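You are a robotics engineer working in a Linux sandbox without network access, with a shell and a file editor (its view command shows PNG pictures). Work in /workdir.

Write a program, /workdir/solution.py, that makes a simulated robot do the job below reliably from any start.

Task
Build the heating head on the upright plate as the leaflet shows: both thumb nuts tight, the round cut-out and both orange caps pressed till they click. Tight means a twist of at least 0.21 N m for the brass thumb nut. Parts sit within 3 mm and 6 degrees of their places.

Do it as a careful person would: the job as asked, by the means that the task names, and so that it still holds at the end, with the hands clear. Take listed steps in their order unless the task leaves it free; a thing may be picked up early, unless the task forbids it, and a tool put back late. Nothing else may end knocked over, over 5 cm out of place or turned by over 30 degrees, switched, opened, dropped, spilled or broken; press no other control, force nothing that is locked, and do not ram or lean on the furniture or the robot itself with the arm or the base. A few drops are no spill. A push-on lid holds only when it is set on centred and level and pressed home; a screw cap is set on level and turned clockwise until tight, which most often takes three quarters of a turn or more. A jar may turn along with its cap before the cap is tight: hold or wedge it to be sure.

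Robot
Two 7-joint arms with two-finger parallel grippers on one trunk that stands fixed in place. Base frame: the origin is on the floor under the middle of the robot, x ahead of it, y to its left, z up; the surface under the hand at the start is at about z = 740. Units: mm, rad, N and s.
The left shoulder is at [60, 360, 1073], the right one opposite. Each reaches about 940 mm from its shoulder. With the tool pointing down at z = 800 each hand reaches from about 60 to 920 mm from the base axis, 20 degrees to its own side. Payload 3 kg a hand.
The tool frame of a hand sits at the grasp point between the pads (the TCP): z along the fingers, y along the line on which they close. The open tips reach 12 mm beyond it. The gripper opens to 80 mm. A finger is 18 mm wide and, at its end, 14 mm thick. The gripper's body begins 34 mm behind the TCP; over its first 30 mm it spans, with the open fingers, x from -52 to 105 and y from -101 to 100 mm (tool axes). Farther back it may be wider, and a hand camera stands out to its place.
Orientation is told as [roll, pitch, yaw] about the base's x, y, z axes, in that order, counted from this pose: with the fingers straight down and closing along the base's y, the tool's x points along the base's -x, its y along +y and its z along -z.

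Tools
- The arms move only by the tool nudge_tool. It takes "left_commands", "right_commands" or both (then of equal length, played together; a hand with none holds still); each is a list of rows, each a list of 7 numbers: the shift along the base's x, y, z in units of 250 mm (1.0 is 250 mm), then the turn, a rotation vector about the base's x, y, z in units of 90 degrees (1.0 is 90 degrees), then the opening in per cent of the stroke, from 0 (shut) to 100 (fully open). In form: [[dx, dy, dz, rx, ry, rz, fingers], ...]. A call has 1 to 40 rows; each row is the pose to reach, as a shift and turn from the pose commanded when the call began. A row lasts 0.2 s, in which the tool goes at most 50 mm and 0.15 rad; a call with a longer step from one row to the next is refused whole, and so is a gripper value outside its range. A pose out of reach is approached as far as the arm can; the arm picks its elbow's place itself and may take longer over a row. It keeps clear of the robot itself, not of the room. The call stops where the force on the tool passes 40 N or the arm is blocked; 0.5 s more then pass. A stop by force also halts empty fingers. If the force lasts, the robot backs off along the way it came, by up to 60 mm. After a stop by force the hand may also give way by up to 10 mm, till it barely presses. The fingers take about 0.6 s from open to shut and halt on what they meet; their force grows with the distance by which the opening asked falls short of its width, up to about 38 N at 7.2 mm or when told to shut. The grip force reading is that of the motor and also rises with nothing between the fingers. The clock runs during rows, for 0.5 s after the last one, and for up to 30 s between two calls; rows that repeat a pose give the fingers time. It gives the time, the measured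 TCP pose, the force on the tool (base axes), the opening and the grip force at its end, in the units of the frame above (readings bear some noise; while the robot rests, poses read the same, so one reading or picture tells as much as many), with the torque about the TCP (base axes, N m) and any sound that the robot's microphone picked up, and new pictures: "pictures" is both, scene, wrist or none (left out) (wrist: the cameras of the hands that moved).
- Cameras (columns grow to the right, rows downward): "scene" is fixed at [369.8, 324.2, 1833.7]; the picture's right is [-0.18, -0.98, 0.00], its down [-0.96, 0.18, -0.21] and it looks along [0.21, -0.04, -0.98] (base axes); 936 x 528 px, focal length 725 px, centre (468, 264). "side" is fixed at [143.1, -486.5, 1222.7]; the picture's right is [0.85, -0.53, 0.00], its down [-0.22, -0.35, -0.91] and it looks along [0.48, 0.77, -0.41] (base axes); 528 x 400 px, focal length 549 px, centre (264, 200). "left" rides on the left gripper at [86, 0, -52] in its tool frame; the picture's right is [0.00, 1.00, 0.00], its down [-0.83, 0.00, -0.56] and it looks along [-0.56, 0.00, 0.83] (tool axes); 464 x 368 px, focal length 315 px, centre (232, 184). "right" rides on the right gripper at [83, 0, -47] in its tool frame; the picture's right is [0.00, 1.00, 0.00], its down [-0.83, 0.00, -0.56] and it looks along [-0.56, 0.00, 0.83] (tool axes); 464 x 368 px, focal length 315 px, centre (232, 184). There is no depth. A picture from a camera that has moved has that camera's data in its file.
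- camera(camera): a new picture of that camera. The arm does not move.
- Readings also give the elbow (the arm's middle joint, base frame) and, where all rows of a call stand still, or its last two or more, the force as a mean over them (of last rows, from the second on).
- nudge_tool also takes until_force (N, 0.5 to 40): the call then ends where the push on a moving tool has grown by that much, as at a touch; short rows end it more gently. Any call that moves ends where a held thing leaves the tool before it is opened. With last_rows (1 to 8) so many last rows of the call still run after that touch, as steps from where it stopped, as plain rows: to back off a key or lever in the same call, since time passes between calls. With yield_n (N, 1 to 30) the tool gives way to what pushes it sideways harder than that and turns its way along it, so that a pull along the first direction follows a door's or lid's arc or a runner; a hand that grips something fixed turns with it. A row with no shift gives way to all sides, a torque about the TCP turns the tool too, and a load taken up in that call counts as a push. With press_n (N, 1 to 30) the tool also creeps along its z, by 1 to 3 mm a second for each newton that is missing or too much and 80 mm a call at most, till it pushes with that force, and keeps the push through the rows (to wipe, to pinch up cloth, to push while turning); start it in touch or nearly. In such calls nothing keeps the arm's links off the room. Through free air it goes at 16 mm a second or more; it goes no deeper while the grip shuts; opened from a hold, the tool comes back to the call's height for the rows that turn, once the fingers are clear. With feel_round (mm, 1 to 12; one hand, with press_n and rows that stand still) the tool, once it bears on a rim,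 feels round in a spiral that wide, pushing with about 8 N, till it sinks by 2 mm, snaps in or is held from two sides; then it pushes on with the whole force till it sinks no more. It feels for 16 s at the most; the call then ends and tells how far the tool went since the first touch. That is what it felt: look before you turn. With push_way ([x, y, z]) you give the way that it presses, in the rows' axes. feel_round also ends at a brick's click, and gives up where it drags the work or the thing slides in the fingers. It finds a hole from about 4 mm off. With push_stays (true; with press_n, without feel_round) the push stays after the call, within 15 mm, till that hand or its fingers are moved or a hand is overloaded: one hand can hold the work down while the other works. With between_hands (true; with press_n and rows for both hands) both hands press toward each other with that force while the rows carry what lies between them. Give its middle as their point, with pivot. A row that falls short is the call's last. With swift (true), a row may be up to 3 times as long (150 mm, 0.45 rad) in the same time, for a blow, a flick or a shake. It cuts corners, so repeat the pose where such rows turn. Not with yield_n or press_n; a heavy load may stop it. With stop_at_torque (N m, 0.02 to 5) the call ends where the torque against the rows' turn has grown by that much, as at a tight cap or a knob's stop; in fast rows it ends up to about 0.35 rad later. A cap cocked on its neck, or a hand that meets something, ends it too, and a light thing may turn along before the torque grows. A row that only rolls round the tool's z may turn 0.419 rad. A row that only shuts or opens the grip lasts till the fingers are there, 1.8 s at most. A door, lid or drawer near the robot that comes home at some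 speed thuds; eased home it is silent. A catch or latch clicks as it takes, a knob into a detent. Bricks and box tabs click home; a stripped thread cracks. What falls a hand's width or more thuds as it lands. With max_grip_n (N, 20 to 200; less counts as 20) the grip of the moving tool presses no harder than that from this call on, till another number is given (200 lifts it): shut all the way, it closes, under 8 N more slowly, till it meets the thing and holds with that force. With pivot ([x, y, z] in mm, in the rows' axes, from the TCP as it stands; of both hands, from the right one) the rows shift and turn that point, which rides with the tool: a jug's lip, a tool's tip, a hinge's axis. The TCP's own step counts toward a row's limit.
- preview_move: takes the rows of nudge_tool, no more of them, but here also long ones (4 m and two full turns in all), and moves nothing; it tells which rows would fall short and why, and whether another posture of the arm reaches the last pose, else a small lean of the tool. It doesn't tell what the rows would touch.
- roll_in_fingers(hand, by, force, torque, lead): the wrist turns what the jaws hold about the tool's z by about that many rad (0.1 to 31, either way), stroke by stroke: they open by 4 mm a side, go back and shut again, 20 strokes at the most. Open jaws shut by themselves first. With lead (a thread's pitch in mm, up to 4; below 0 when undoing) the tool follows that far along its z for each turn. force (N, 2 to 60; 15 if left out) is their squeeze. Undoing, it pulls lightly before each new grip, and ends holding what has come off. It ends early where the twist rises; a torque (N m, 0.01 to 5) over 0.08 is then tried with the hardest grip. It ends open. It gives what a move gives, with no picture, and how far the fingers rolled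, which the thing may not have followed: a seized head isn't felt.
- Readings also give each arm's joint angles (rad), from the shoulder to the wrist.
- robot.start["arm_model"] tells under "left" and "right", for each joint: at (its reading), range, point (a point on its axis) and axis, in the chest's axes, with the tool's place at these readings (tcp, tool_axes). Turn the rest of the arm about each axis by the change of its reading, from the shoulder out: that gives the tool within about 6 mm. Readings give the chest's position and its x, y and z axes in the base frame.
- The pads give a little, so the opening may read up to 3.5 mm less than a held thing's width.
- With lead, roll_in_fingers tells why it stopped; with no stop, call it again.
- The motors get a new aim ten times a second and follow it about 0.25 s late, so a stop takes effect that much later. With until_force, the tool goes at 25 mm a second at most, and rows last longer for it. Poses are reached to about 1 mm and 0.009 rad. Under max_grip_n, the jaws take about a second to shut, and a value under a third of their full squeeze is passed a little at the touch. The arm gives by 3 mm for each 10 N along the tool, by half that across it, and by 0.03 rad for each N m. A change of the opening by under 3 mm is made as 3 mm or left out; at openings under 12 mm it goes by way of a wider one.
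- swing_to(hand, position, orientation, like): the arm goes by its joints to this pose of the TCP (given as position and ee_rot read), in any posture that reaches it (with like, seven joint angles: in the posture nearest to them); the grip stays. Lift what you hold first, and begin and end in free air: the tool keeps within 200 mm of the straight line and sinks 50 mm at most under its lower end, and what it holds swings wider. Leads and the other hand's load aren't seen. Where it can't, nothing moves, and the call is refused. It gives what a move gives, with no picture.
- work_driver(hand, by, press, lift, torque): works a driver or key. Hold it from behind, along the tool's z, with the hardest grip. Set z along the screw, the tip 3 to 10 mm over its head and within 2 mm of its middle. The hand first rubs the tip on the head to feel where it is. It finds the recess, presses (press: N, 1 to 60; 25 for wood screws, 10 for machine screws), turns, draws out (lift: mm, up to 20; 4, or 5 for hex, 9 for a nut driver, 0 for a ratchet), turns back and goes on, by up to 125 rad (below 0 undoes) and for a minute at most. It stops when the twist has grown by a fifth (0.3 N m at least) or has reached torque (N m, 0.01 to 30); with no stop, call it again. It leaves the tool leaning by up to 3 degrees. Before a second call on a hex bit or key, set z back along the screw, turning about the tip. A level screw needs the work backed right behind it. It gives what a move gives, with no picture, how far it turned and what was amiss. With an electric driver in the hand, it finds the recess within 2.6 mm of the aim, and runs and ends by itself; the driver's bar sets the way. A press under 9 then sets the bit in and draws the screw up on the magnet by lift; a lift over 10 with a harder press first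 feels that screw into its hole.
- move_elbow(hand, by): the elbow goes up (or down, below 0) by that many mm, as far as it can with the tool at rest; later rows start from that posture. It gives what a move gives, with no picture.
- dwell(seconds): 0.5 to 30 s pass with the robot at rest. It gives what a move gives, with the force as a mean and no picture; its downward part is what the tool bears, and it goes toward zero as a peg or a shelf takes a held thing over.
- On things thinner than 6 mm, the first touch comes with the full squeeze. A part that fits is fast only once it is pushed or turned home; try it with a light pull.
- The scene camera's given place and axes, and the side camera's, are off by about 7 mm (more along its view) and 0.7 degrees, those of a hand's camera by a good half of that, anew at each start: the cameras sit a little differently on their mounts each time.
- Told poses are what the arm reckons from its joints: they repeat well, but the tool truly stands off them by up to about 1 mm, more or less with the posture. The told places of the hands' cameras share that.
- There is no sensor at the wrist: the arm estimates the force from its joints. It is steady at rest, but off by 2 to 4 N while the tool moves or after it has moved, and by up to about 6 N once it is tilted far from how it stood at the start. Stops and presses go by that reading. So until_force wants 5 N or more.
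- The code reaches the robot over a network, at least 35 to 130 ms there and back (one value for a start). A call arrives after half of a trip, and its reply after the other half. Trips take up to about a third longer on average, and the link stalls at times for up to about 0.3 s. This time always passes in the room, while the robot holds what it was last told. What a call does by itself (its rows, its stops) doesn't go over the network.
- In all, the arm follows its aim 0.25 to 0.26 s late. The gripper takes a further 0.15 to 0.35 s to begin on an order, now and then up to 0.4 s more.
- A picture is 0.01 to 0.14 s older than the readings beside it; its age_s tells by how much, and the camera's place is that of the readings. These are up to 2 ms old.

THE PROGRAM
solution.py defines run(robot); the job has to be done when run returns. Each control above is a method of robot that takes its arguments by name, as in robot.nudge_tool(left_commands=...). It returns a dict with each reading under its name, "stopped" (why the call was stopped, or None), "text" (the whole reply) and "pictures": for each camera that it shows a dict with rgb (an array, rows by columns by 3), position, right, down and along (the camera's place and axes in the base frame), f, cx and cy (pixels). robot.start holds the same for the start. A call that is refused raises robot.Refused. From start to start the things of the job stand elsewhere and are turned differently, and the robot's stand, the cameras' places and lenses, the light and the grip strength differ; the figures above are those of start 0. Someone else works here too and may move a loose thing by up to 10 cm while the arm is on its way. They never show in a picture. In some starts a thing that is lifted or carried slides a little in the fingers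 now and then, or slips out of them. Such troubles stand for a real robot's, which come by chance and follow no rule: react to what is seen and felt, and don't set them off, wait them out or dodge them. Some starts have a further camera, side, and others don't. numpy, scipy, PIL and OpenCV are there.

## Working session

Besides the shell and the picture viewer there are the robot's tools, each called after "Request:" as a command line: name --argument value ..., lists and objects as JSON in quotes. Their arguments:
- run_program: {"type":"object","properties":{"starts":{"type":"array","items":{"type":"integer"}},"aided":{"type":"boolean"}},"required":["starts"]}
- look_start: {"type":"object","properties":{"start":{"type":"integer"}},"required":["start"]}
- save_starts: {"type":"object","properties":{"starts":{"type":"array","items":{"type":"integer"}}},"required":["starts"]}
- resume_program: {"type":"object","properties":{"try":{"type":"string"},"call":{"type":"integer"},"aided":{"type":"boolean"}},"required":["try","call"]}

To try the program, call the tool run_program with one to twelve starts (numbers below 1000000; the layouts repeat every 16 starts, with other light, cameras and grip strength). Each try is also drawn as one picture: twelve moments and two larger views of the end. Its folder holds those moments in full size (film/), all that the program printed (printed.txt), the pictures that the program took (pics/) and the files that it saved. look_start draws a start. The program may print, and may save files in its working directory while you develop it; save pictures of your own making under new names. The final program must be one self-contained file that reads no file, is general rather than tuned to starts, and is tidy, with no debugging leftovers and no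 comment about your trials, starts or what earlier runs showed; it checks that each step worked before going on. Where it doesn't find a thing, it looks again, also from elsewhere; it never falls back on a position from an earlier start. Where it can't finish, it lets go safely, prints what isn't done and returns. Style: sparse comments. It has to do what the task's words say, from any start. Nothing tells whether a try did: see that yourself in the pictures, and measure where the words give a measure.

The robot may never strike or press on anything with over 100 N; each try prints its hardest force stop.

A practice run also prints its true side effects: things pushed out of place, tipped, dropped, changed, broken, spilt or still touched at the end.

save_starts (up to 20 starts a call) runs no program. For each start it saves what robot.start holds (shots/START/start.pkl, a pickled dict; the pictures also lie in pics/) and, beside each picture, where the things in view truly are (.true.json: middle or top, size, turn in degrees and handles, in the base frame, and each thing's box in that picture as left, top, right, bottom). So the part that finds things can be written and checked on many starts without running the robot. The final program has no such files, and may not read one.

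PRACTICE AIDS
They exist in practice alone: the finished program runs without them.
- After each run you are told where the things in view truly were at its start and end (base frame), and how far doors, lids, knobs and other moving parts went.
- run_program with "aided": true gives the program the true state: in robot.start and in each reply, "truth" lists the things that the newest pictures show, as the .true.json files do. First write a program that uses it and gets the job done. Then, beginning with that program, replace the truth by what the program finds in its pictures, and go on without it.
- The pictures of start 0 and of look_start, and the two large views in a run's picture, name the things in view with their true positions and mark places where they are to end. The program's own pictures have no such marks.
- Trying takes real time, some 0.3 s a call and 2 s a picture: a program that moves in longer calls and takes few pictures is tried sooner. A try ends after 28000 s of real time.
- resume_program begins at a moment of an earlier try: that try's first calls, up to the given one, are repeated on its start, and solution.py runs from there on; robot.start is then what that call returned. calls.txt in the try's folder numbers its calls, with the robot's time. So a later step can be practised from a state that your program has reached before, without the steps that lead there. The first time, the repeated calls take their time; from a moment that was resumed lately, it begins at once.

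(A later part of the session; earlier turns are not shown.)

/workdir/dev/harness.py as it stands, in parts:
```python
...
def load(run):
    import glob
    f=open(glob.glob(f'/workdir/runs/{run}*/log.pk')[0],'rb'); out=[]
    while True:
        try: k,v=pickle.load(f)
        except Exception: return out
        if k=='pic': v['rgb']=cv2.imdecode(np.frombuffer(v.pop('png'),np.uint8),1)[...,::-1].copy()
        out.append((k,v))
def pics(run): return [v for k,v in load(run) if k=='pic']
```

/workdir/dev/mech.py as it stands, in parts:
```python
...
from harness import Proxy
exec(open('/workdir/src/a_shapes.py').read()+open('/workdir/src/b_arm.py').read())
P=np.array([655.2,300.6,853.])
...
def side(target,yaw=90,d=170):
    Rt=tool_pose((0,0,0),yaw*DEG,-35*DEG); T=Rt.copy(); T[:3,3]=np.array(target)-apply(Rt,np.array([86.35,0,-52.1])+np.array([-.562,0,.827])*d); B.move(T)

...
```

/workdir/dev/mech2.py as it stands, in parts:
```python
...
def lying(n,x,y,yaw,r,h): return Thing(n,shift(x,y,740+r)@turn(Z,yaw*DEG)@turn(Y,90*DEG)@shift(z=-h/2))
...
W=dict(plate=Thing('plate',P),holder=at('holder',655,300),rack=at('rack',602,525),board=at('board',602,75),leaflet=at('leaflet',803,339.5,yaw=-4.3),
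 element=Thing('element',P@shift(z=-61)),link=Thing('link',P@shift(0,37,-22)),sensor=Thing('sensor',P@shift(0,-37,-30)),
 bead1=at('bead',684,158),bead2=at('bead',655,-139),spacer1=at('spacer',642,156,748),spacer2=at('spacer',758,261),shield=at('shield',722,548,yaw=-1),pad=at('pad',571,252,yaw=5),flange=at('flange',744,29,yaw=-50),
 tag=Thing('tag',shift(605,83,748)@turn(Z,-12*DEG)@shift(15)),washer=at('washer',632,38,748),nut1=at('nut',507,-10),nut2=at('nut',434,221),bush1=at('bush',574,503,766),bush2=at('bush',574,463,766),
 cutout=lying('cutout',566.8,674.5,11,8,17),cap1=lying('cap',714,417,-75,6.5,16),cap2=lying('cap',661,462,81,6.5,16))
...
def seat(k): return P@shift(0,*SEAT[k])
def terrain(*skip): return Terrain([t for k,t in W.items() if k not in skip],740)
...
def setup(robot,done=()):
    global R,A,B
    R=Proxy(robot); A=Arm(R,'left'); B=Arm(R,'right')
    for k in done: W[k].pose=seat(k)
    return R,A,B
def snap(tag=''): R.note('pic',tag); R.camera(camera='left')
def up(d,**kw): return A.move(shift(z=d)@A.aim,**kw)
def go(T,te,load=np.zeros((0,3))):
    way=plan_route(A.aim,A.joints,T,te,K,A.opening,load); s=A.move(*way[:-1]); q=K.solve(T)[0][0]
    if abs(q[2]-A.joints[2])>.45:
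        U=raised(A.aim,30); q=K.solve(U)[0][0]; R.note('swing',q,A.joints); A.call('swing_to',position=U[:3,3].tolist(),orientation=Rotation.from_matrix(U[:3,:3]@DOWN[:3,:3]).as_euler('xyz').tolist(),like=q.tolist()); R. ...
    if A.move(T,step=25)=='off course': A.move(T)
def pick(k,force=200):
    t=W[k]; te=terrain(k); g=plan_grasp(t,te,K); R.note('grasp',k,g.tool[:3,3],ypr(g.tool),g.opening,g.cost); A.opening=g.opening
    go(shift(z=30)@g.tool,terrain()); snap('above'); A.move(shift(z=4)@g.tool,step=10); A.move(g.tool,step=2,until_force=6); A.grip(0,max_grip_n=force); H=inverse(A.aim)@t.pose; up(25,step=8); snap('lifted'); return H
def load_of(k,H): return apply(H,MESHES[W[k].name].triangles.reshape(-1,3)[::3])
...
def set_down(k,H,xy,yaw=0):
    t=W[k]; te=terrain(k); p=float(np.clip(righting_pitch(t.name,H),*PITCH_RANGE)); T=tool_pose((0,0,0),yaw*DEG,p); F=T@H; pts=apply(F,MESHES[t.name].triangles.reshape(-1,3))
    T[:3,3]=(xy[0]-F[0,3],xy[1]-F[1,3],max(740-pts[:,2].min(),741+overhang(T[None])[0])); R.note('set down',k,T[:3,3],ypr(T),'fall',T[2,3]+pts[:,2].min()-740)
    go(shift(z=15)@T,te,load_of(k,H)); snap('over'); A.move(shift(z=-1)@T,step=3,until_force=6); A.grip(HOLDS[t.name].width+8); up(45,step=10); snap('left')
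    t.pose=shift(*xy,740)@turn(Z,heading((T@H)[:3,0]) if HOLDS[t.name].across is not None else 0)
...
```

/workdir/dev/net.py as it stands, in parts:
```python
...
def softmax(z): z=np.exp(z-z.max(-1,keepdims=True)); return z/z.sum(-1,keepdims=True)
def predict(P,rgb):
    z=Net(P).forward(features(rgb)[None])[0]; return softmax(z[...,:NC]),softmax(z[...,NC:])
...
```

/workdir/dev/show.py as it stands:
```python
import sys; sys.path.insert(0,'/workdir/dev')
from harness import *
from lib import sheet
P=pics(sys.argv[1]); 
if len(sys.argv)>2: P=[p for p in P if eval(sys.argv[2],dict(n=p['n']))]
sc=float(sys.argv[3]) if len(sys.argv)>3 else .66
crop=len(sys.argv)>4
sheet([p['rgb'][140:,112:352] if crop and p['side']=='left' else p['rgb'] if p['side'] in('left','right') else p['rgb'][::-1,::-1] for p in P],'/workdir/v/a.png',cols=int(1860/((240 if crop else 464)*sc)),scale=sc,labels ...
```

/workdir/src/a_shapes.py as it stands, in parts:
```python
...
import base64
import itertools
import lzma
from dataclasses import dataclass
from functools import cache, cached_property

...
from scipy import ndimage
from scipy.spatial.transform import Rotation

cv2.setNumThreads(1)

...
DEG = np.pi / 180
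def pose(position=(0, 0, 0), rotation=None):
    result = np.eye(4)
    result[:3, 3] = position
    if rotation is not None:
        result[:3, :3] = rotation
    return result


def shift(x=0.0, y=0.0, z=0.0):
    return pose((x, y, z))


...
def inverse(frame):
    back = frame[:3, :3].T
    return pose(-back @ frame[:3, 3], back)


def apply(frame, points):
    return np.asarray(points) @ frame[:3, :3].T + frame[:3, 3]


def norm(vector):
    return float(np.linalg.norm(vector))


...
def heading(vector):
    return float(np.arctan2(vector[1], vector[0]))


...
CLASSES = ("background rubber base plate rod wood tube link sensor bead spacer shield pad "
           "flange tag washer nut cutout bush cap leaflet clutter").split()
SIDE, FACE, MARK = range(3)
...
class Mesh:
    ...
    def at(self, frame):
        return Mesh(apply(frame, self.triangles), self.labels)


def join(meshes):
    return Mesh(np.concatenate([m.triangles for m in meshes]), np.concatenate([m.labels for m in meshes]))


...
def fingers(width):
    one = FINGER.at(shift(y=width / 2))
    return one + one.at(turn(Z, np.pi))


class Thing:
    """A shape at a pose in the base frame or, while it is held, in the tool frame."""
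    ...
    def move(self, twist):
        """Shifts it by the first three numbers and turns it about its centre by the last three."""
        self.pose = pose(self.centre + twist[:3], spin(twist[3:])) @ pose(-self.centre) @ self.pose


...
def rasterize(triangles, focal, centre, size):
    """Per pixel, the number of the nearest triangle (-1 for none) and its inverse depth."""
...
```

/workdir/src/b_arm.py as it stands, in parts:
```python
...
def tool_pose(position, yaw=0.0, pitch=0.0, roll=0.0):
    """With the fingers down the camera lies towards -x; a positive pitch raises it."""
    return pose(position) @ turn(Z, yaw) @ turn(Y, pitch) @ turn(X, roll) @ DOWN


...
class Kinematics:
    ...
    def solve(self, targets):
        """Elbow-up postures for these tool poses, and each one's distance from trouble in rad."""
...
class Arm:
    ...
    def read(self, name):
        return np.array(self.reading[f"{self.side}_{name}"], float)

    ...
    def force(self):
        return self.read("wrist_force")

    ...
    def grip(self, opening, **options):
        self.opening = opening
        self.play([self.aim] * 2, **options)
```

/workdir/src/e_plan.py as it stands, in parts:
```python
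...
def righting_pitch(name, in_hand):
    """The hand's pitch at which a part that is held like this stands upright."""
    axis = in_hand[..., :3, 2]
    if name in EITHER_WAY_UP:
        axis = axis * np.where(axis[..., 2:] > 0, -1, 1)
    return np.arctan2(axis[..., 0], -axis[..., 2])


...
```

Request:
resume_program --try "022_start0" --call 533

```text
start 0: the program crashed; ended at 803 s after 50 calls; force stops 0; side effects: none; picture: runs/023_start0/film.png
truly, at the start (base frame, mm): hairpin heating element middle [632.0, 525.0, 804.0], turned -90.0 degrees; brass heat sensor middle [522.0, 412.0, 763.0], turned 21.0 degrees; red thermal link middle [477.0, 520.0, 758.0], turned 118.0 degrees; blue ceramic bead middle [684.0, 158.0, 746.0], turned -140.0 degrees; steel spacer middle [758.0, 261.0, 749.0], turned -62.0 degrees; white ceramic bush middle [574.0, 503.0, 775.0], turned -90.0 degrees; blue ceramic bead middle [655.0, -139.0, 746.0], turned -8.0 degrees; steel spacer middle [642.0, 156.0, 757.0], turned 92.0 degrees; white ceramic bush middle [574.0, 463.0, 775.0], turned -90.0 degrees; steel heat shield middle [722.0, 548.0, 746.0], turned -91.0 degrees; brown insulating pad middle [571.0, 252.0, 745.0], turned 95.0 degrees; black flange middle [744.0, 29.0, 746.0], turned 40.0 degrees; yellow earth tag middle [605.0, 83.0, 753.0], turned -102.0 degrees; steel washer middle [632.0, 38.0, 749.0], turned -94.0 degrees; brass thumb nut middle [507.0, -10.0, 747.0], turned -165.0 degrees; orange terminal cap middle [714.0, 417.0, 746.0], turned -75.0 degrees
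truly, at the end (base frame, mm): hairpin heating element middle [655.0, 300.0, 852.0], turned -90.0 degrees; steel spacer middle [655.0, 243.0, 863.0], turned -172.0 degrees; white ceramic bush middle [655.0, 318.0, 895.0], turned -172.0 degrees; white ceramic bush middle [655.0, 280.0, 895.0], turned -171.0 degrees; steel heat shield middle [656.0, 299.0, 868.0], turned -90.0 degrees; brown insulating pad middle [656.0, 299.0, 879.0], turned -90.0 degrees; black flange middle [655.0, 299.0, 890.0], turned -90.0 degrees; yellow earth tag middle [640.0, 356.0, 899.0], turned -90.0 degrees; brass thumb nut middle [655.0, 355.0, 903.0], turned -46.0 degrees; orange terminal cap middle [456.0, 415.0, 746.0], turned -95.0 degrees; brass thumb nut middle [655.0, 243.0, 903.0], turned 28.0 degrees; orange terminal cap middle [661.0, 462.0, 746.0], turned 81.0 degrees; round safety cut-out middle [655.0, 299.0, 900.0], turned 92.0 degrees; large heating plate middle [655.0, 299.0, 826.0], turned -90.0 degrees; brass cross screw middle [568.0, -341.0, 757.0], turned -90.0 degrees; leaflet middle [899.0, 331.0, 873.0], turned -94.0 degrees
H 88.97127395687 11.7
Traceback (most recent call last):
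  File "solution.py", line 10, in run
    H=pick(k); print('H',righting_pitch('cap',H)/DEG,A.width); set_down(k,H,xy,0)
  File "/workdir/dev/mech2.py", line 36, in pick
    t=W[k]; te=terrain(k); g=plan_grasp(t,te,K); R.note('grasp',k,g.tool[:3,3],ypr(g.tool),g.opening,g.cost); A.opening=g.opening
                                                                  ^^^^^^
AttributeError: 'NoneType' object has no attribute 'tool'
```

```bash
cd /workdir && python3 dev/show.py 023 "n>36" 1 c; tail -1 runs/023_start0/calls.txt; grep '^#' runs/023_start0/calls.log | grep -v pic; grep heard runs/023_start0/calls.log
```

```text
583 802.4 s camera
# grasp bush1 [574.0, 503.0, 787.5] [-0.0, 0.0, 0.0] 25.0 0.29
# release bush1 [655.19, 319.08, 907.38] [-80.0, 0.0, 0.0] 21.0 0.17 drop 0.0
# short 0.42
# grasp bush2 [574.0, 463.0, 787.5] [-0.0, 0.0, 0.0] 25.0 0.29
# release bush2 [655.3, 281.03, 907.24] [-80.0, 0.0, 0.0] 21.0 0.17 drop 0.0
# short 0.06
# grasp cap1 [714.1, 418.01, 758.0] [97.0, -0.0, 7.0] 23.0 15.19
# set down cap1 [474.5, 420.08, 756.8] [-0.0, 50.0, 0.0] fall 0.0
```

View /workdir/v/a.png

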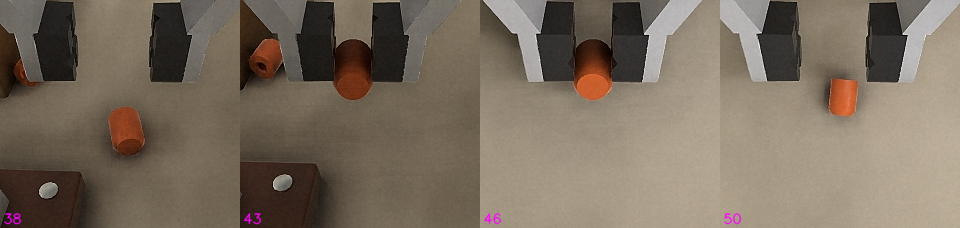

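```bash
cd /workdir && cat > solution.py <<'E'
import sys; sys.path.insert(0,'/workdir/dev')
from mech2 import *
def extra(): return [l for l in A.reading['text'].split('\n') if not l.startswith(('left','right','chest','t:','stops'))]
def run(robot):
    global A
    R,A,B=setup(robot,'bead1 bead2 spacer1 spacer2 shield pad flange tag washer nut1 nut2 cutout bush1 bush2'.split())
    W['cap1']=lying('cap',456,415,-95,6.5,16)
    H=pick('cap1'); print('H',righting_pitch('cap',H)/DEG,A.width); set_down('cap1',H,(470,420),0)
    A.opening=26; T=tool_pose((470,420,754.5),0); go(shift(z=30)@T,terrain()); snap('stood'); A.move(T,step=5); A.grip(0); H=inverse(A.pose)@shift(470,420,740); up(25); snap('lifted')
    T=tool_pose((0,0,0),90*DEG); T[:3,3]=np.array([655.3,318.3,853.7+59+3])-apply(T,H[:3,3])
    go(T,terrain('cap1'),load_of('cap1',H)); snap('over')
    for i in range(30):
        s=up(-1.); print(i,round((A.pose@H)[2,3]-853.7,1),A.force,s,extra())
        if A.force[2]>28 or extra(): break
    snap('down'); A.grip(22); up(40); snap(); W['cap1'].pose=seat('cap1')
    A.opening=26; T=tool_pose((662,462,754.5),0*DEG); go(shift(z=45)@T,terrain()); snap('cap2'); print(A.move(T,step=3,until_force=6)); snap(); A.grip(0); print(A.width); up(45); snap('lifted')
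    T=tool_pose((470,420,754.5),0); go(shift(z=20)@T,terrain('cap2')); A.move(T,step=4); A.grip(26); up(40); snap()
E
```

```text
(no output)
```

Request:
resume_program --try "023_start0" --call 583

```text
start 0: the program ran to its end; ended at 893 s after 73 calls; force stops 1, the hardest at 40 N; side effects: none; picture: runs/024_start0/film.png
truly, at the start (base frame, mm): hairpin heating element middle [632.0, 525.0, 804.0], turned -90.0 degrees; brass heat sensor middle [522.0, 412.0, 763.0], turned 21.0 degrees; red thermal link middle [477.0, 520.0, 758.0], turned 118.0 degrees; blue ceramic bead middle [684.0, 158.0, 746.0], turned -140.0 degrees; steel spacer middle [758.0, 261.0, 749.0], turned -62.0 degrees; white ceramic bush middle [574.0, 503.0, 775.0], turned -90.0 degrees; blue ceramic bead middle [655.0, -139.0, 746.0], turned -8.0 degrees; steel spacer middle [642.0, 156.0, 757.0], turned 92.0 degrees; white ceramic bush middle [574.0, 463.0, 775.0], turned -90.0 degrees; steel heat shield middle [722.0, 548.0, 746.0], turned -91.0 degrees; brown insulating pad middle [571.0, 252.0, 745.0], turned 95.0 degrees; black flange middle [744.0, 29.0, 746.0], turned 40.0 degrees; yellow earth tag middle [605.0, 83.0, 753.0], turned -102.0 degrees; steel washer middle [632.0, 38.0, 749.0], turned -94.0 degrees; brass thumb nut middle [507.0, -10.0, 747.0], turned -165.0 degrees; orange terminal cap middle [714.0, 417.0, 746.0], turned -75.0 degrees
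truly, at the end (base frame, mm): steel spacer middle [655.0, 244.0, 863.0], turned -172.0 degrees; white ceramic bush middle [656.0, 319.0, 895.0], turned -158.0 degrees; white ceramic bush middle [656.0, 281.0, 895.0], turned -158.0 degrees; steel heat shield middle [656.0, 300.0, 868.0], turned -90.0 degrees; brown insulating pad middle [656.0, 299.0, 879.0], turned -90.0 degrees; black flange middle [655.0, 299.0, 890.0], turned -90.0 degrees; yellow earth tag middle [640.0, 356.0, 899.0], turned -90.0 degrees; brass thumb nut middle [655.0, 356.0, 903.0], turned -46.0 degrees; orange terminal cap middle [658.0, 312.0, 911.0], turned -85.0 degrees; brass thumb nut middle [655.0, 244.0, 903.0], turned 28.0 degrees; orange terminal cap middle [661.0, 462.0, 746.0], turned 81.0 degrees; round safety cut-out middle [655.0, 299.0, 900.0], turned 92.0 degrees; large heating plate middle [655.0, 300.0, 826.0], turned -90.0 degrees; brass cross screw middle [568.0, -341.0, 757.0], turned -90.0 degrees; brass cross screw middle [568.0, -313.0, 757.0], turned -90.0 degrees; leaflet middle [899.0, 331.0, 873.0], turned -94.0 degrees
H -40.07558833708855 15.2
0 60.9 [-0.6 -0.9  0.1] None []
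1 59.7 [-0.9 -1.1  0.3] None []
2 58.9 [-0.5 -1.   0.4] None []
3 57.9 [-0.5 -1.3  0.7] None []
4 57.7 [-0.4 -1.3  1.9] None []
5 57.4 [-0.2 -1.4  3.7] None []
6 57.3 [ 0.1 -2.2  4.3] None []
7 57.2 [ 0.1 -1.8  5.9] None []
8 57.0 [-0.4 -1.7  7.5] off course []
9 57.2 [-0.5 -2.7  9.4] None []
10 57.1 [-0.8 -2.9 11.3] None []
11 57.0 [-0.2 -3.2 12.9] None []
12 56.9 [-1.7 -3.1 15. ] None []
13 56.8 [-1.  -3.3 17.2] None []
14 56.7 [-0.8 -3.6 16.5] None []
15 56.4 [-1.2 -3.4 18.5] None []
16 56.1 [-1.1 -3.7 17.1] off course []
17 51.1 [-0.6 -7.8 12.6] None []
18 51.1 [-1.  -8.1 14.7] None []
19 50.9 [-1.4 -8.5 16.2] None []
20 50.8 [-2.1 -8.9 18. ] None []
21 50.6 [-1.1 -9.4 19.9] None []
22 50.6 [-1.1 -9.4 19.7] None []
23 50.4 [-1.3 -9.7 21.4] None []
24 50.4 [ -2.3 -10.3  23.7] None []
25 50.3 [-2.9 -8.7 25.6] None []
26 50.3 [-3.1 -8.6 27.5] None []
27 50.3 [-4.1 -8.3 29.5] None []
stopped in row 3 (left hand): the force on the tool changed by as much as was asked; the commanded pose now lies on the row's line, as far along as the tool got
0.0
```

```bash
cd /workdir && python3 dev/show.py 024 "n>0" 1 c; tail -1 runs/024_start0/calls.txt; grep '^#' runs/024_start0/calls.log | grep -v pic; grep heard runs/024_start0/calls.log
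```

```text
656 893.0 s camera
# grasp cap1 [455.36, 407.73, 757.6] [-95.0, 50.0, 0.0] 23.0 9.58
# set down cap1 [461.34, 420.0, 757.77] [-0.0, -31.0, 0.0] fall 0.0
# swing [-0.24, 0.37, -0.01, 2.89, -0.21, -0.58, -0.04] [-1.77, 1.06, 1.1, 2.65, -2.4, 0.62, 1.31]
# after [-1.86, 1.05, 1.2, 2.7, -2.28, 0.64, 1.22]
# swing [0.06, -0.06, -0.0, 2.97, 0.51, 0.23, -0.6] [-1.78, 0.85, 1.28, 2.83, -1.49, 0.7, 0.71]
# after [0.07, -0.06, -0.02, 2.97, 0.5, 0.24, -0.59]
```

View /workdir/v/a.png

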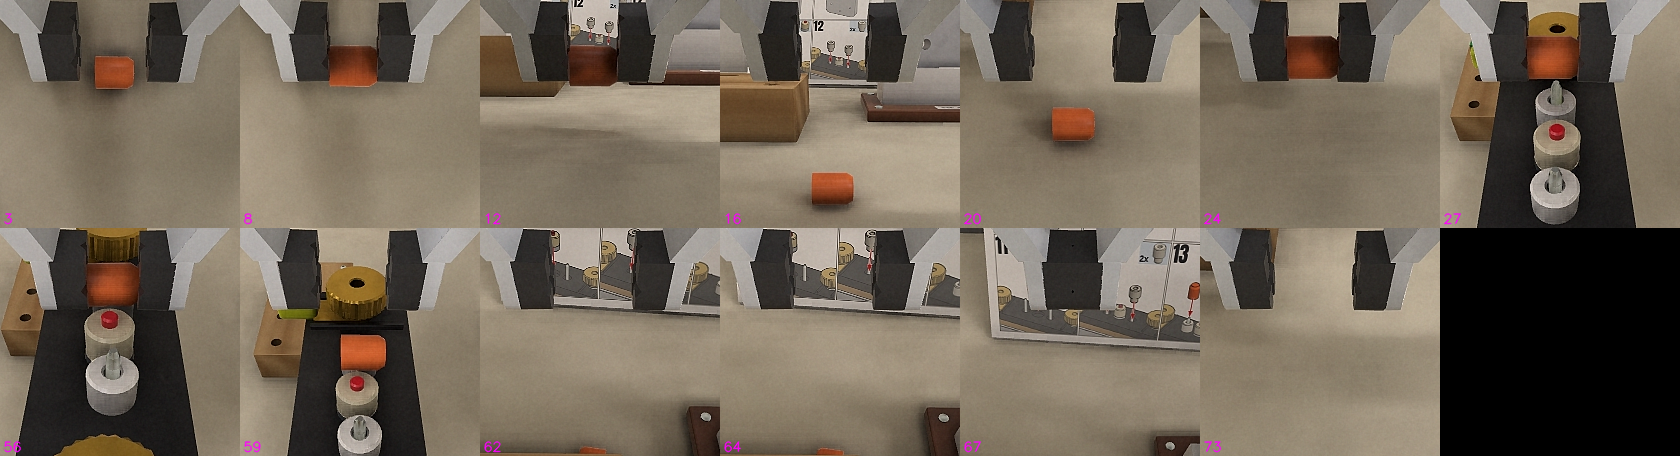

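```bash
cd /workdir
cat > solution.py <<'E'
import sys; sys.path.insert(0,'/workdir/dev')
from mech2 import *
def extra(): return [l for l in A.reading['text'].split('\n') if not l.startswith(('left','right','chest','t:','stops'))]
def run(robot):
    global A
    R,A,B=setup(robot,'bead1 bead2 spacer1 spacer2 shield pad flange tag washer nut1 nut2 cutout bush1 bush2'.split())
    W['cap1']=lying('cap',456,415,180,6.5,16)
    H=pick('cap1'); p=righting_pitch('cap',H); print('H',p/DEG,A.width); set_down('cap1',H,(470,420),0 if p>0 else 180)
    A.opening=26; T=tool_pose((470,420,754.5),0); go(shift(z=30)@T,terrain()); snap('stood'); A.move(T,step=5); A.grip(0); H=inverse(A.pose)@shift(470,420,740); up(25); snap('lifted')
    T=tool_pose((0,0,0),90*DEG); T[:3,3]=np.array([655.6,318.6,853.7+59+3])-apply(T,H[:3,3])
    go(T,terrain('cap1'),load_of('cap1',H)); snap('over')
    for i in range(30):
        s=up(-1.); print(i,round((A.pose@H)[2,3]-853.7,1),A.force,s,extra())
        if A.force[2]>28 or extra(): break
    snap('down'); A.grip(22); up(40); snap()
E
```

```text
(no output)
```

Request:
resume_program --try "023_start0" --call 583

```text
start 0: the program ran to its end; ended at 857 s after 41 calls; force stops 0; side effects: none; picture: runs/025_start0/film.png
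truly, at the start (base frame, mm): hairpin heating element middle [632.0, 525.0, 804.0], turned -90.0 degrees; brass heat sensor middle [522.0, 412.0, 763.0], turned 21.0 degrees; red thermal link middle [477.0, 520.0, 758.0], turned 118.0 degrees; blue ceramic bead middle [684.0, 158.0, 746.0], turned -140.0 degrees; steel spacer middle [758.0, 261.0, 749.0], turned -62.0 degrees; white ceramic bush middle [574.0, 503.0, 775.0], turned -90.0 degrees; blue ceramic bead middle [655.0, -139.0, 746.0], turned -8.0 degrees; steel spacer middle [642.0, 156.0, 757.0], turned 92.0 degrees; white ceramic bush middle [574.0, 463.0, 775.0], turned -90.0 degrees; steel heat shield middle [722.0, 548.0, 746.0], turned -91.0 degrees; brown insulating pad middle [571.0, 252.0, 745.0], turned 95.0 degrees; black flange middle [744.0, 29.0, 746.0], turned 40.0 degrees; yellow earth tag middle [605.0, 83.0, 753.0], turned -102.0 degrees; steel washer middle [632.0, 38.0, 749.0], turned -94.0 degrees; brass thumb nut middle [507.0, -10.0, 747.0], turned -165.0 degrees; orange terminal cap middle [714.0, 417.0, 746.0], turned -75.0 degrees
truly, at the end (base frame, mm): hairpin heating element middle [655.0, 299.0, 852.0], turned -89.0 degrees; steel spacer middle [655.0, 243.0, 863.0], turned -172.0 degrees; white ceramic bush middle [655.0, 318.0, 895.0], turned -158.0 degrees; white ceramic bush middle [656.0, 281.0, 895.0], turned -158.0 degrees; steel heat shield middle [656.0, 299.0, 868.0], turned -90.0 degrees; brown insulating pad middle [656.0, 299.0, 879.0], turned -90.0 degrees; black flange middle [655.0, 299.0, 890.0], turned -90.0 degrees; yellow earth tag middle [640.0, 356.0, 899.0], turned -90.0 degrees; brass thumb nut middle [655.0, 356.0, 903.0], turned -46.0 degrees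; orange terminal cap middle [655.0, 318.0, 914.0], turned 50.0 degrees; brass thumb nut middle [655.0, 244.0, 903.0], turned 28.0 degrees; orange terminal cap middle [661.0, 462.0, 746.0], turned 81.0 degrees; round safety cut-out middle [655.0, 299.0, 900.0], turned 92.0 degrees; large heating plate middle [655.0, 300.0, 826.0], turned -90.0 degrees; leaflet middle [899.0, 331.0, 873.0], turned -94.0 degrees; brass cross screw middle [568.0, -341.0, 757.0], turned -90.0 degrees
H 60.971476861271036 11.7
0 61.0 [ 0.  -1.  -0.2] None []
1 60.0 [-0.1 -1.3 -0.2] None []
2 58.9 [-0.4 -1.3 -0.4] None []
3 58.2 [-0.4 -1.5  0.7] None []
4 58.1 [-0.3 -1.5  1.8] None []
5 57.9 [-0.5 -1.3  3.8] None []
6 57.8 [-0.3 -1.   5.8] None []
7 57.7 [-0.2 -1.3  7.7] None []
8 57.8 [-0.7 -0.6 10. ] off course []
9 57.7 [-1.2 -0.9 12. ] None []
10 57.7 [-0.2  0.2 13.1] None []
11 52.0 [-1.2 -4.2  5.4] off course ['heard: snap']
```

```bash
cd /workdir && python3 dev/show.py 025 "n>0" 1 c; tail -1 runs/025_start0/calls.txt; grep '^#' runs/025_start0/calls.log | grep -v pic
```

```text
624 857.2 s camera
# grasp cap1 [452.59, 415.94, 758.89] [-8.0, -30.0, -7.0] 23.0 12.89
# set down cap1 [480.02, 417.9, 755.61] [-0.0, 50.0, 0.0] fall 0.67
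```

View /workdir/v/a.png

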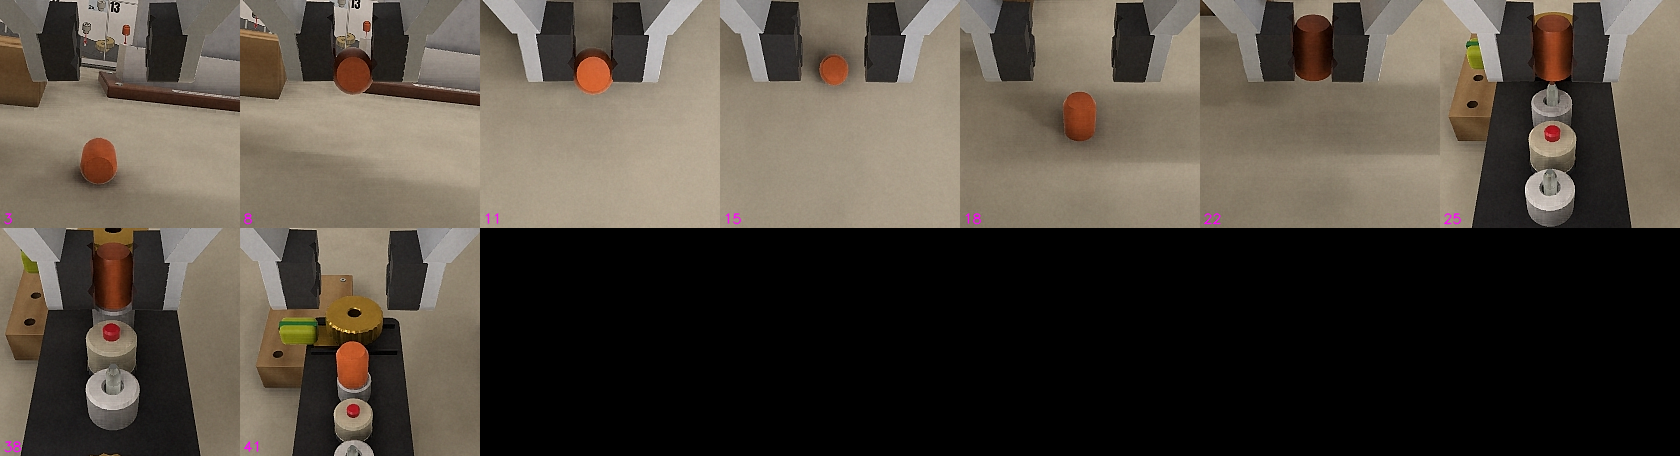

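```bash
cd /workdir
cat > src/c_sight.py <<'E'


# ---------------------------------------------------------------- pictures

LAYERS = {"stem": (9, 12, 24), "e1": (9, 24, 24), "dn2": (1, 96, 32), "e2": (9, 32, 32), "dn3": (1, 128, 40),
          "e3": (9, 40, 40), "dn4": (1, 160, 40), "e4": (9, 40, 40), "f4": (9, 40, 40), "up3": (1, 40, 40),
          "d3": (9, 40, 40), "up2": (1, 40, 32), "d2": (9, 32, 32), "up1": (1, 32, 24), "d1": (9, 24, 32),
          "head": (1, 32, 25)}
LOOK_ALIKES = (("spacer", "washer", "cutout", "bush", "rod"), ("shield", "plate"), ("pad", "wood"),
               ("nut", "tag", "sensor"), ("tube", "flange"))
KIN = np.array([[a == b or any(a in group and b in group for group in LOOK_ALIKES) for b in CLASSES]
                for a in CLASSES])


@cache
def weights():
    """Per layer: the taps as signed bytes, then their scale and the biases as floats."""
    stream, layers = io.BytesIO(lzma.decompress(base64.b85decode("".join(WEIGHTS.split())))), {}
    for name, shape in LAYERS.items():
        taps = np.frombuffer(stream.read(np.prod(shape)), np.int8).reshape(shape)
        scale, bias = np.frombuffer(stream.read(4 * shape[2]), "<f2").astype(np.float32).reshape(2, -1)
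        layers[name] = taps * scale, bias
    return layers


def segment(rgb):
    """For each cell of 2 x 2 pixels, how likely each class and each kind of surface is."""
    def layer(name, x):
        taps, bias = weights()[name]
        if len(taps) == 1:
            return x @ taps[0] + bias
        height, width, padded = *x.shape[:2], np.pad(x, ((1, 1), (1, 1), (0, 0)))
        return sum((padded[i // 3:, i % 3:][:height, :width] @ tap for i, tap in enumerate(taps)), bias)

    def residual(name, x):
        return (layer(name, x) + x).clip(0)

    def down(name, x):
        return layer(name, np.dstack([x[::2, ::2], x[::2, 1::2], x[1::2, ::2], x[1::2, 1::2]])).clip(0)

    def up(name, x):
        return layer(name, x).repeat(2, 0).repeat(2, 1)

    height, width = rgb.shape[:2]
    rgb = np.pad(rgb, ((0, -height % 16), (0, -width % 16), (0, 0)), "edge")
    colours = np.log((rgb + 30.0) / (170, 160, 145)) @ np.transpose([(1, 1, 1), (6, -6, 0), (3, 3, -6)])
    first = residual("e1", down("stem", colours.astype(np.float32)))
    second = residual("e2", down("dn2", first))
    third = residual("e3", down("dn3", second))
    x = residual("f4", residual("e4", down("dn4", third)))
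    x = residual("d2", up("up2", residual("d3", up("up3", x) + third)) + second)
    scores = layer("head", layer("d1", up("up1", x) + first).clip(0))[:height // 2, :width // 2]
    return [(softmax(part, -1) * 255 + 0.5).astype(np.uint8) for part in np.split(scores, [len(CLASSES)], -1)]


def sample(image, points):
    """The image's values at these (column, row) points; zero outside of it."""
    return ndimage.map_coordinates(image, np.moveaxis(points[..., ::-1], -1, 0), np.float32, order=1)


class View:
    """A labelled picture of the hand camera; `mount` is that camera as a thing in the tool frame."""

    def __init__(self, picture, tool, width, mount):
        self.classes, self.kinds = segment(picture["rgb"])
        self.focal, self.centre = picture["f"] / 2, np.array([picture["cx"], picture["cy"]]) / 2 - 0.5
        self.size = np.array(self.kinds.shape[1::-1])
        self.tool, self.mount = tool, mount
        self.fingers = Thing("fingers", np.eye(4), True, fingers(width))

    def camera(self, held=False):
        return self.mount.pose if held else self.tool @ self.mount.pose

    def to_camera(self, thing):
        return inverse(self.camera(thing.held)) @ thing.pose

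    def project(self, points, held=False):
        """The cells that show these points, and their depths."""
        local = apply(inverse(self.camera(held)), points)
        return local[..., :2] / local[..., 2:].clip(5) * self.focal + self.centre, local[..., 2]

    def bounds(self, things, margin=0.0):
        corners = [apply(thing.pose, thing.shape.corners) for thing in things]
        cells = np.vstack([self.project(c, thing.held)[0] for c, thing in zip(corners, things)])
        return np.floor(cells.min(0) - margin).clip(0, self.size), np.ceil(cells.max(0) + margin).clip(0, self.size)


class Window:
    """The part of a view round some things, with all other things drawn into it once."""

    def __init__(self, view, things, others, margin=10.0, detail=3):
        low, high = view.bounds(things, margin)
        self.view, self.low, self.cells = view, low, (high - low).astype(int)
        self.scale = int(np.clip(170 / np.sqrt(self.cells.prod() + 1), 1, detail))
        self.region = np.s_[int(low[1]):int(high[1]), int(low[0]):int(high[0])]
        self.maps, self.backdrop = {}, (-1, 0, 0.0)
        if self.cells.min() > 3:
            near = [other for other in [*others, view.fingers] if other not in things and self.overlaps(other)]
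            _, labels, nearness = self.draw(near)
            self.backdrop = -1, labels, nearness

    def overlaps(self, thing):
        low, high = self.view.bounds([thing])
        return (np.minimum(high, self.low + self.cells) > np.maximum(low, self.low)).all()

    def draw(self, things):
        """Per pixel: which of the things shows (-1 for none), the label and the inverse depth."""
        size = self.cells * self.scale
        if not things:
            return np.full(size[::-1], -1), np.zeros(size[::-1], int), np.zeros(size[::-1])
        mesh = join([thing.shape.at(self.view.to_camera(thing)) for thing in things])
        centre = (self.view.centre - self.low + 0.5) * self.scale - 0.5
        index, nearness = rasterize(mesh.triangles, self.view.focal * self.scale, centre, size)
        owners = np.repeat(np.arange(len(things)), [len(thing.shape.labels) for thing in things])
        front = nearness > self.backdrop[2]
        return [np.where(front, new, old) for new, old in zip((owners[index], mesh.labels[index], nearness),
                                                              self.backdrop)]

    def likelihood(self, members, kind=None):
        """How likely each cell shows one of these classes, and that kind of surface if one is given."""
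        key = members.tobytes(), kind
        if key not in self.maps:
            self.maps[key] = self.view.classes[self.region][..., members].sum(-1, np.float32) / 255
            if kind is not None:
                self.maps[key] *= self.view.kinds[self.region][..., kind] / np.float32(255)
        return self.maps[key]

    def outline(self, things):
        """Points on the drawn edges: their things, cells, normals, depths and the labels on either side."""
        owners, labels, nearness = (a.ravel() for a in self.draw(things))
        width, height = self.cells * self.scale
        keys, inner = owners * 100 + labels, np.zeros((height, width), bool)
        inner[3:-4, 3:-4] = True
        pairs = [np.flatnonzero((keys != np.roll(keys, -step)) & inner.ravel()) + [[0], [step]] for step in (1, width)]
        a, b = np.hstack(pairs)
        apart = np.abs(nearness[a] - nearness[b]) > (1 + 3 / (self.view.focal * self.scale * nearness[a] + 1e-9)
                                                     ) * nearness[a] * nearness[b]
        side_a, side_b = labels[a] % 3 == SIDE, labels[b] % 3 == SIDE
        first = np.where(apart | (side_a == side_b), nearness[a] > nearness[b], side_a) & (nearness[a] > 0)
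        a, b = np.where(first, a, b), np.where(first, b, a)
        keep = np.flatnonzero((owners[a] >= 0) & (labels[a] != labels[b]) & (labels[a] > 2))
        keep = keep[::1 + len(keep) // (400 + 100 * len(things))]
        a, b = a[keep], b[keep]
        around = np.array([(i, j) for i in range(-2, 3) for j in range(-2, 3)])
        inside = keys[a[:, None] + around @ (1, width)] == keys[a, None]
        outside = keys[b[:, None] + around @ (1, width)] == keys[b, None]
        pixel_a, pixel_b = np.column_stack([a % width, a // width]), np.column_stack([b % width, b // width])
        normals = (outside * 1.0 - inside) @ (around / (1 + 0.3 * (around ** 2).sum(1))[:, None]) + pixel_b - pixel_a
        normals /= np.linalg.norm(normals, axis=1, keepdims=True) + 1e-9
        cells = ((pixel_a + pixel_b) / 2 + 0.5) / self.scale - 0.5
        return owners[a], cells, normals, 1 / nearness[a], labels[a], labels[b]

    def search(self, cells, normals, inner, outer, reach):
        """How far along each normal the picture has that edge, and how plain it is there."""
        steps = np.linspace(-2 * reach, 2 * reach, 2 * int(2.5 * reach + 1) + 1)
        points = (cells[:, None] + normals[:, None] * steps[:, None]).clip(0, self.cells - 1)
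        drops = np.zeros((len(cells), len(steps) - 1))
        for a, b in set(zip(inner, outer)):
            chosen, members = (inner == a) & (outer == b), KIN[a // 3]
            if a // 3 == b // 3:
                fall, rise = (np.diff(sample(self.likelihood(members, c % 3), points[chosen])) for c in (a, b))
                drops[chosen] = np.minimum(-fall, rise)
            else:
                members = np.arange(len(CLASSES)) == a // 3 if members[b // 3] else members
                drops[chosen] = -np.diff(sample(self.likelihood(members), points[chosen]))
        places = (steps[1:] + steps[:-1]) / 2
        drops = drops.clip(0) * np.exp(-0.5 * (places / reach) ** 2)
        strength = drops.sum(1)
        return drops @ places / (strength + 1e-6), strength.clip(0, 1)

    def overlap(self, thing):
        """In cells: what is seen of the thing as drawn, what is drawn or seen, and what could be seen."""
        owners, labels, _ = self.draw([thing])
        shrink = partial(cv2.resize, dsize=self.cells, interpolation=cv2.INTER_AREA)
        common = either = 0.0
        for number in set(thing.shape.labels // 3) - {0}:
            drawn = shrink(np.float32((owners == 0) & (labels // 3 == number)))
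            taken = shrink(np.float32((owners < 0) & KIN[number][labels // 3]))
            seen = 0.6 * self.likelihood(np.arange(len(CLASSES)) == number) + 0.4 * self.likelihood(KIN[number])
            near = cv2.dilate(drawn, np.ones((9, 9), np.uint8)) * (1 - cv2.dilate(taken, np.ones((3, 3), np.uint8)))
            shared = np.minimum(drawn, seen)
            common, either = common + shared.sum(), either + (drawn + (seen - shared) * near).sum()
        kinds = np.dstack([shrink(np.float32((owners == 0) & (labels % 3 == kind))) for kind in range(3)])
        seen = self.view.kinds[self.region] / 255 * kinds.sum(2, keepdims=True)
        shared = np.minimum(kinds, seen).sum((0, 1))
        return common, either, kinds.sum(), shared, np.maximum(kinds, seen).sum((0, 1))


def windows_on(things, views, others, **options):
    windows = [Window(view, things, others, **options) for view in views]
    return [window for window in windows if window.cells.min() > 3]


def agreement(thing, windows):
    """From 0 to 1, how well the pictures bear out a thing's pose; and how many cells of it they show."""
    if not windows:
        return 0.0, 0.0
    common, either, area, shared, kinds = (np.array(a) for a in zip(*[w.overlap(thing) for w in windows]))
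    weight = 1 / np.sqrt(either + 20)
    shared, kinds = weight @ shared, weight @ kinds
    alike = (shared / (kinds + 1e-6)) @ np.sqrt(kinds) / (np.sqrt(kinds).sum() + 1e-6)
    return float(weight @ common / (weight @ either + 1e-6) * (0.5 + 0.5 * alike)), float(area.sum())


def fit(things, windows, spreads, reaches=(3, 2, 1.5, 1.2), mount_spread=None, play=0.4):
    """Moves the things, and the camera's mount if it has a spread, till their edges match the pictures.

    A spread tells how far a pose may be off, as shifts and turns along its frame's axes;
    `play` is how far the arm may be off its readings from one view to the next.
    """
    movers = [*things, windows[0].view.mount] if windows else []
    spreads = np.vstack([np.broadcast_to(spreads, (len(things), 6)), mount_spread or [1e-6] * 6])
    stiffness, moved = 1 / spreads.ravel() ** 2, np.zeros(spreads.size)
    for reach in reaches if windows else ():
        matrix, vector = np.diag(stiffness), -stiffness * moved
        for window in windows:
            slopes, gaps = edge_equations(things, window, reach)
            whole = slopes.T @ np.column_stack([slopes, gaps])
            by_play = whole[:-3, -4:-1] @ np.linalg.inv(whole[-3:, -4:-1] + np.eye(3) / play ** 2)
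            whole = whole[:-3] - by_play @ whole[-3:]
            matrix, vector = matrix + whole[:, :-4], vector + whole[:, -1]
        step = np.linalg.solve(matrix, vector).reshape(-1, 6)
        step /= (np.linalg.norm(step[:, 3:], axis=1, keepdims=True) / 0.35).clip(1)
        moved += step.ravel()
        for mover, twist in zip(movers[:len(movers) - (mount_spread is None)], step):
            mover.move(twist)


def edge_equations(things, window, reach):
    """Weighted rows that tie the edges' gaps to moves of the things, of the mount and of the whole view."""
    view = window.view
    owners, cells, normals, depths, inner, outer = window.outline(things)
    gaps, weight = window.search(cells, normals, inner, outer, reach)
    rays = np.column_stack([(cells + window.low - view.centre) / view.focal, np.ones(len(cells))])
    pulls = np.column_stack([normals, -(normals * rays[:, :2]).sum(1)]) * (view.focal / depths)[:, None]
    points, slopes = rays * depths[:, None], np.zeros((len(cells), 6 * len(things) + 9))
    for number, thing in enumerate(things):
        own, camera = owners == number, view.camera(thing.held)
        pull = pulls[own] @ camera[:3, :3].T
        slopes[own, 6 * number:6 * number + 6] = np.hstack([pull, np.cross(apply(camera, points[own]) - thing.centre,
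                                                                           pull)])
        slopes[own, -3:] = 0 if thing.held else pull
        weight[own] *= min(1 / window.scale, 60 / (own.sum() + 1))
    slopes[:, -9:-3] = -np.hstack([pulls @ view.mount.pose[:3, :3].T, np.cross(points, pulls) @ view.mount.pose[:3, :3].T])
    scale = np.sqrt(weight / (1 + (2 * gaps / reach) ** 2)) / 0.5
    return slopes * scale[:, None], gaps * scale
E
python3 - <<'E'
s=open('/workdir/src/a_shapes.py').read()
s=s.replace("import itertools\n","import io\nimport itertools\n").replace("from functools import cache, cached_property","from functools import cache, cached_property, partial").replace("from scipy.spatial.transform import Rotation\n","from scipy.spatial.transform import Rotation\nfrom scipy.special import softmax\n")
open('/workdir/src/a_shapes.py','w').write(s)
E
cat > dev/build.py <<'E'
"""build.py NET [qstep] : writes dev/weights.txt ; build.py : concatenates src into solution.py"""
import sys,pickle,glob,lzma,base64,numpy as np
def pack(net,q):
    sys.path.insert(0,'/workdir/dev'); from net import SHAPES
    P=pickle.load(open(net,'rb')); out=b''
    for k in SHAPES:
        W=P[k]; s=np.maximum(np.sqrt((W**2).mean((0,1)))*q,np.abs(W).max((0,1))/126).clip(1e-4).astype('<f2')
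        out+=np.round(W/s.astype('f4')).clip(-127,127).astype('i1').tobytes()+s.tobytes()+P[k+'b'].astype('<f2').tobytes()
    t=base64.b85encode(lzma.compress(out,format=lzma.FORMAT_XZ,filters=[dict(id=lzma.FILTER_LZMA2,preset=9,lc=0,lp=0,pb=0)])).decode()
    open('/workdir/dev/weights.txt','w').write('\n'.join(t[i:i+120] for i in range(0,len(t),120))); print(len(out),len(t))
def source():
    return ''.join(open(f).read() for f in sorted(glob.glob('/workdir/src/*.py')))+'\n\nWEIGHTS = """\n'+open('/workdir/dev/weights.txt').read()+'\n"""\n'
if __name__=='__main__':
    if len(sys.argv)>1: pack(sys.argv[1],float(sys.argv[2]) if len(sys.argv)>2 else .04)
    else: open('/workdir/solution.py','w').write(source())
E
cat > dev/S.py <<'E'
import os; os.environ['OPENBLAS_NUM_THREADS']='1'
import sys,glob,time,pickle; sys.path.insert(0,'/workdir/dev')
for _f in sorted(glob.glob('/workdir/src/*.py')): exec(compile(open(_f).read(),_f,'exec'))
WEIGHTS=open('/workdir/dev/weights.txt').read()
np.set_printoptions(precision=2,suppress=True,linewidth=170)
E
python3 dev/build.py dev/n1.pkl; cd dev; python3 - <<'E'
from S import *
import harness, net
P=harness.pics('011_start16'); print(len(P),{k:v for k,v in P[0].items() if k not in('rgb','last')})
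for p in P: print(p['n'],p['last']['left_position'],np.array(p['last']['left_ee_rot'])/DEG,p['last']['left_width'])
t=time.time(); c,k=segment(P[3]['rgb']); print(time.time()-t); t=time.time(); c,k=segment(P[3]['rgb']); print(time.time()-t)
a,b=net.predict(pickle.load(open('n1.pkl','rb')),P[3]['rgb']); print(np.abs(a*255-c).mean(),np.abs(a*255-c).max())
import json; print(open('/workdir/shots/0/pics/'+[f for f in os.listdir('/workdir/shots/0/pics') if 'scene' in f and 'true' in f][0]).read()[:700])
E
```

```text
111908 117375
25 {'position': array([ 358.2,  336.4, 1067.7]), 'right': array([-0.,  1., -0.]), 'down': array([0.97, 0.  , 0.25]), 'along': array([ 0.25, -0.  , -0.97]), 'f': 314.7, 'cx': 232.0, 'cy': 184.0, 'age_s': 0.033, 'n': 3, 'side': 'left'}
3 [421.8, 335.8, 991.1] [ 0. 20.  0.] 60.0
5 [395.6, 691.7, 982.2] [ 0.   20.   -1.15] 80.1
7 [669.3, 679.0, 976.3] [ 0.    4.93 23.09] 50.0
9 [640.4, 704.2, 1007.6] [  0.    15.13 -98.89] 80.1
11 [748.9, 525.9, 1006.5] [  0.    15.01 -54.32] 80.1
13 [615.7, 504.8, 983.4] [-0.23  5.04  3.72] 80.1
15 [607.1, 318.1, 998.7] [-0.17  0.11  6.99] 80.1
17 [710.8, 328.8, 977.6] [ 0.29 15.01  6.99] 80.1
19 [723.2, 334.3, 991.1] [  0.11   9.97 -85.83] 80.1
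21 [681.8, 232.2, 993.4] [   0.     10.2  -132.01] 80.1
23 [613.5, 345.8, 1004.0] [ -0.11  -0.29 -86.12] 80.1
25 [454.5, 386.1, 1012.2] [  0.23  -0.23 -63.31] 80.1
27 [475.5, 141.3, 977.9] [ 0.   -0.29 44.  ] 80.1
29 [580.1, 211.8, 1007.0] [ 0.    0.   83.37] 80.1
31 [742.8, 217.4, 991.9] [-0.11 10.14 66.98] 80.1
33 [699.7, 73.9, 984.9] [ 0.    5.1  -6.25] 12.1
35 [659.4, -55.9, 1005.5] [  0.     5.1  -17.76] 79.9
37 [598.0, -11.1, 980.2] [ 0.11  9.91 62.4 ] 79.9
39 [565.9, 73.8, 1012.6] [-0.11 15.01 -8.42] 79.9
41 [437.7, -4.9, 1011.3] [ 0.23 20.    6.53] 79.9
46 [419.3, 400.1, 1000.2] [ 0.    0.23 -0.11] 79.9
49 [419.3, 400.1, 1000.2] [ 0.    0.23 -0.11] 59.8
52 [419.3, 400.1, 1000.3] [ 0.    0.23 -0.11] 40.0
55 [419.3, 400.0, 1000.2] [ 0.    0.23 -0.11] 19.9
58 [419.3, 400.1, 1000.2] [ 0.    0.23 -0.11] 7.8
0.05050373077392578
0.035836219787597656
0.2723731 63.825882
{"time_s": 0.0, "things": [{"name": "hairpin heating element", "centre": [632.0, 525.0, 804.0], "size": [46.0, 8.0, 120.0], "yaw": -90.0, "tilt": 0, "foot_top_z": [744.0, 864.0], "box": [279, 256, 325, 279]}, {"name": "brass heat sensor", "centre": [522.0, 412.0, 763.0], "size": [13.0, 13.0, 46.0], "yaw": 21.0, "tilt": 0, "foot_top_z": [740.0, 786.0], "box": [391, 327, 400, 337]}, {"name": "red thermal link", "centre": [477.0, 520.0, 758.0], "size": [13.0, 13.0, 37.0], "yaw": 118.0, "tilt": 0, "foot_top_z": [740.0, 777.0], "box": [322, 372, 334, 382]}, {"name": "blue ceramic bead", "centre": [684.0, 158.0, 746.0], "size": [15.0, 15.0, 13.0], "yaw": -140.0, "tilt": 0, "foot_top_z": [740.0, 75
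```

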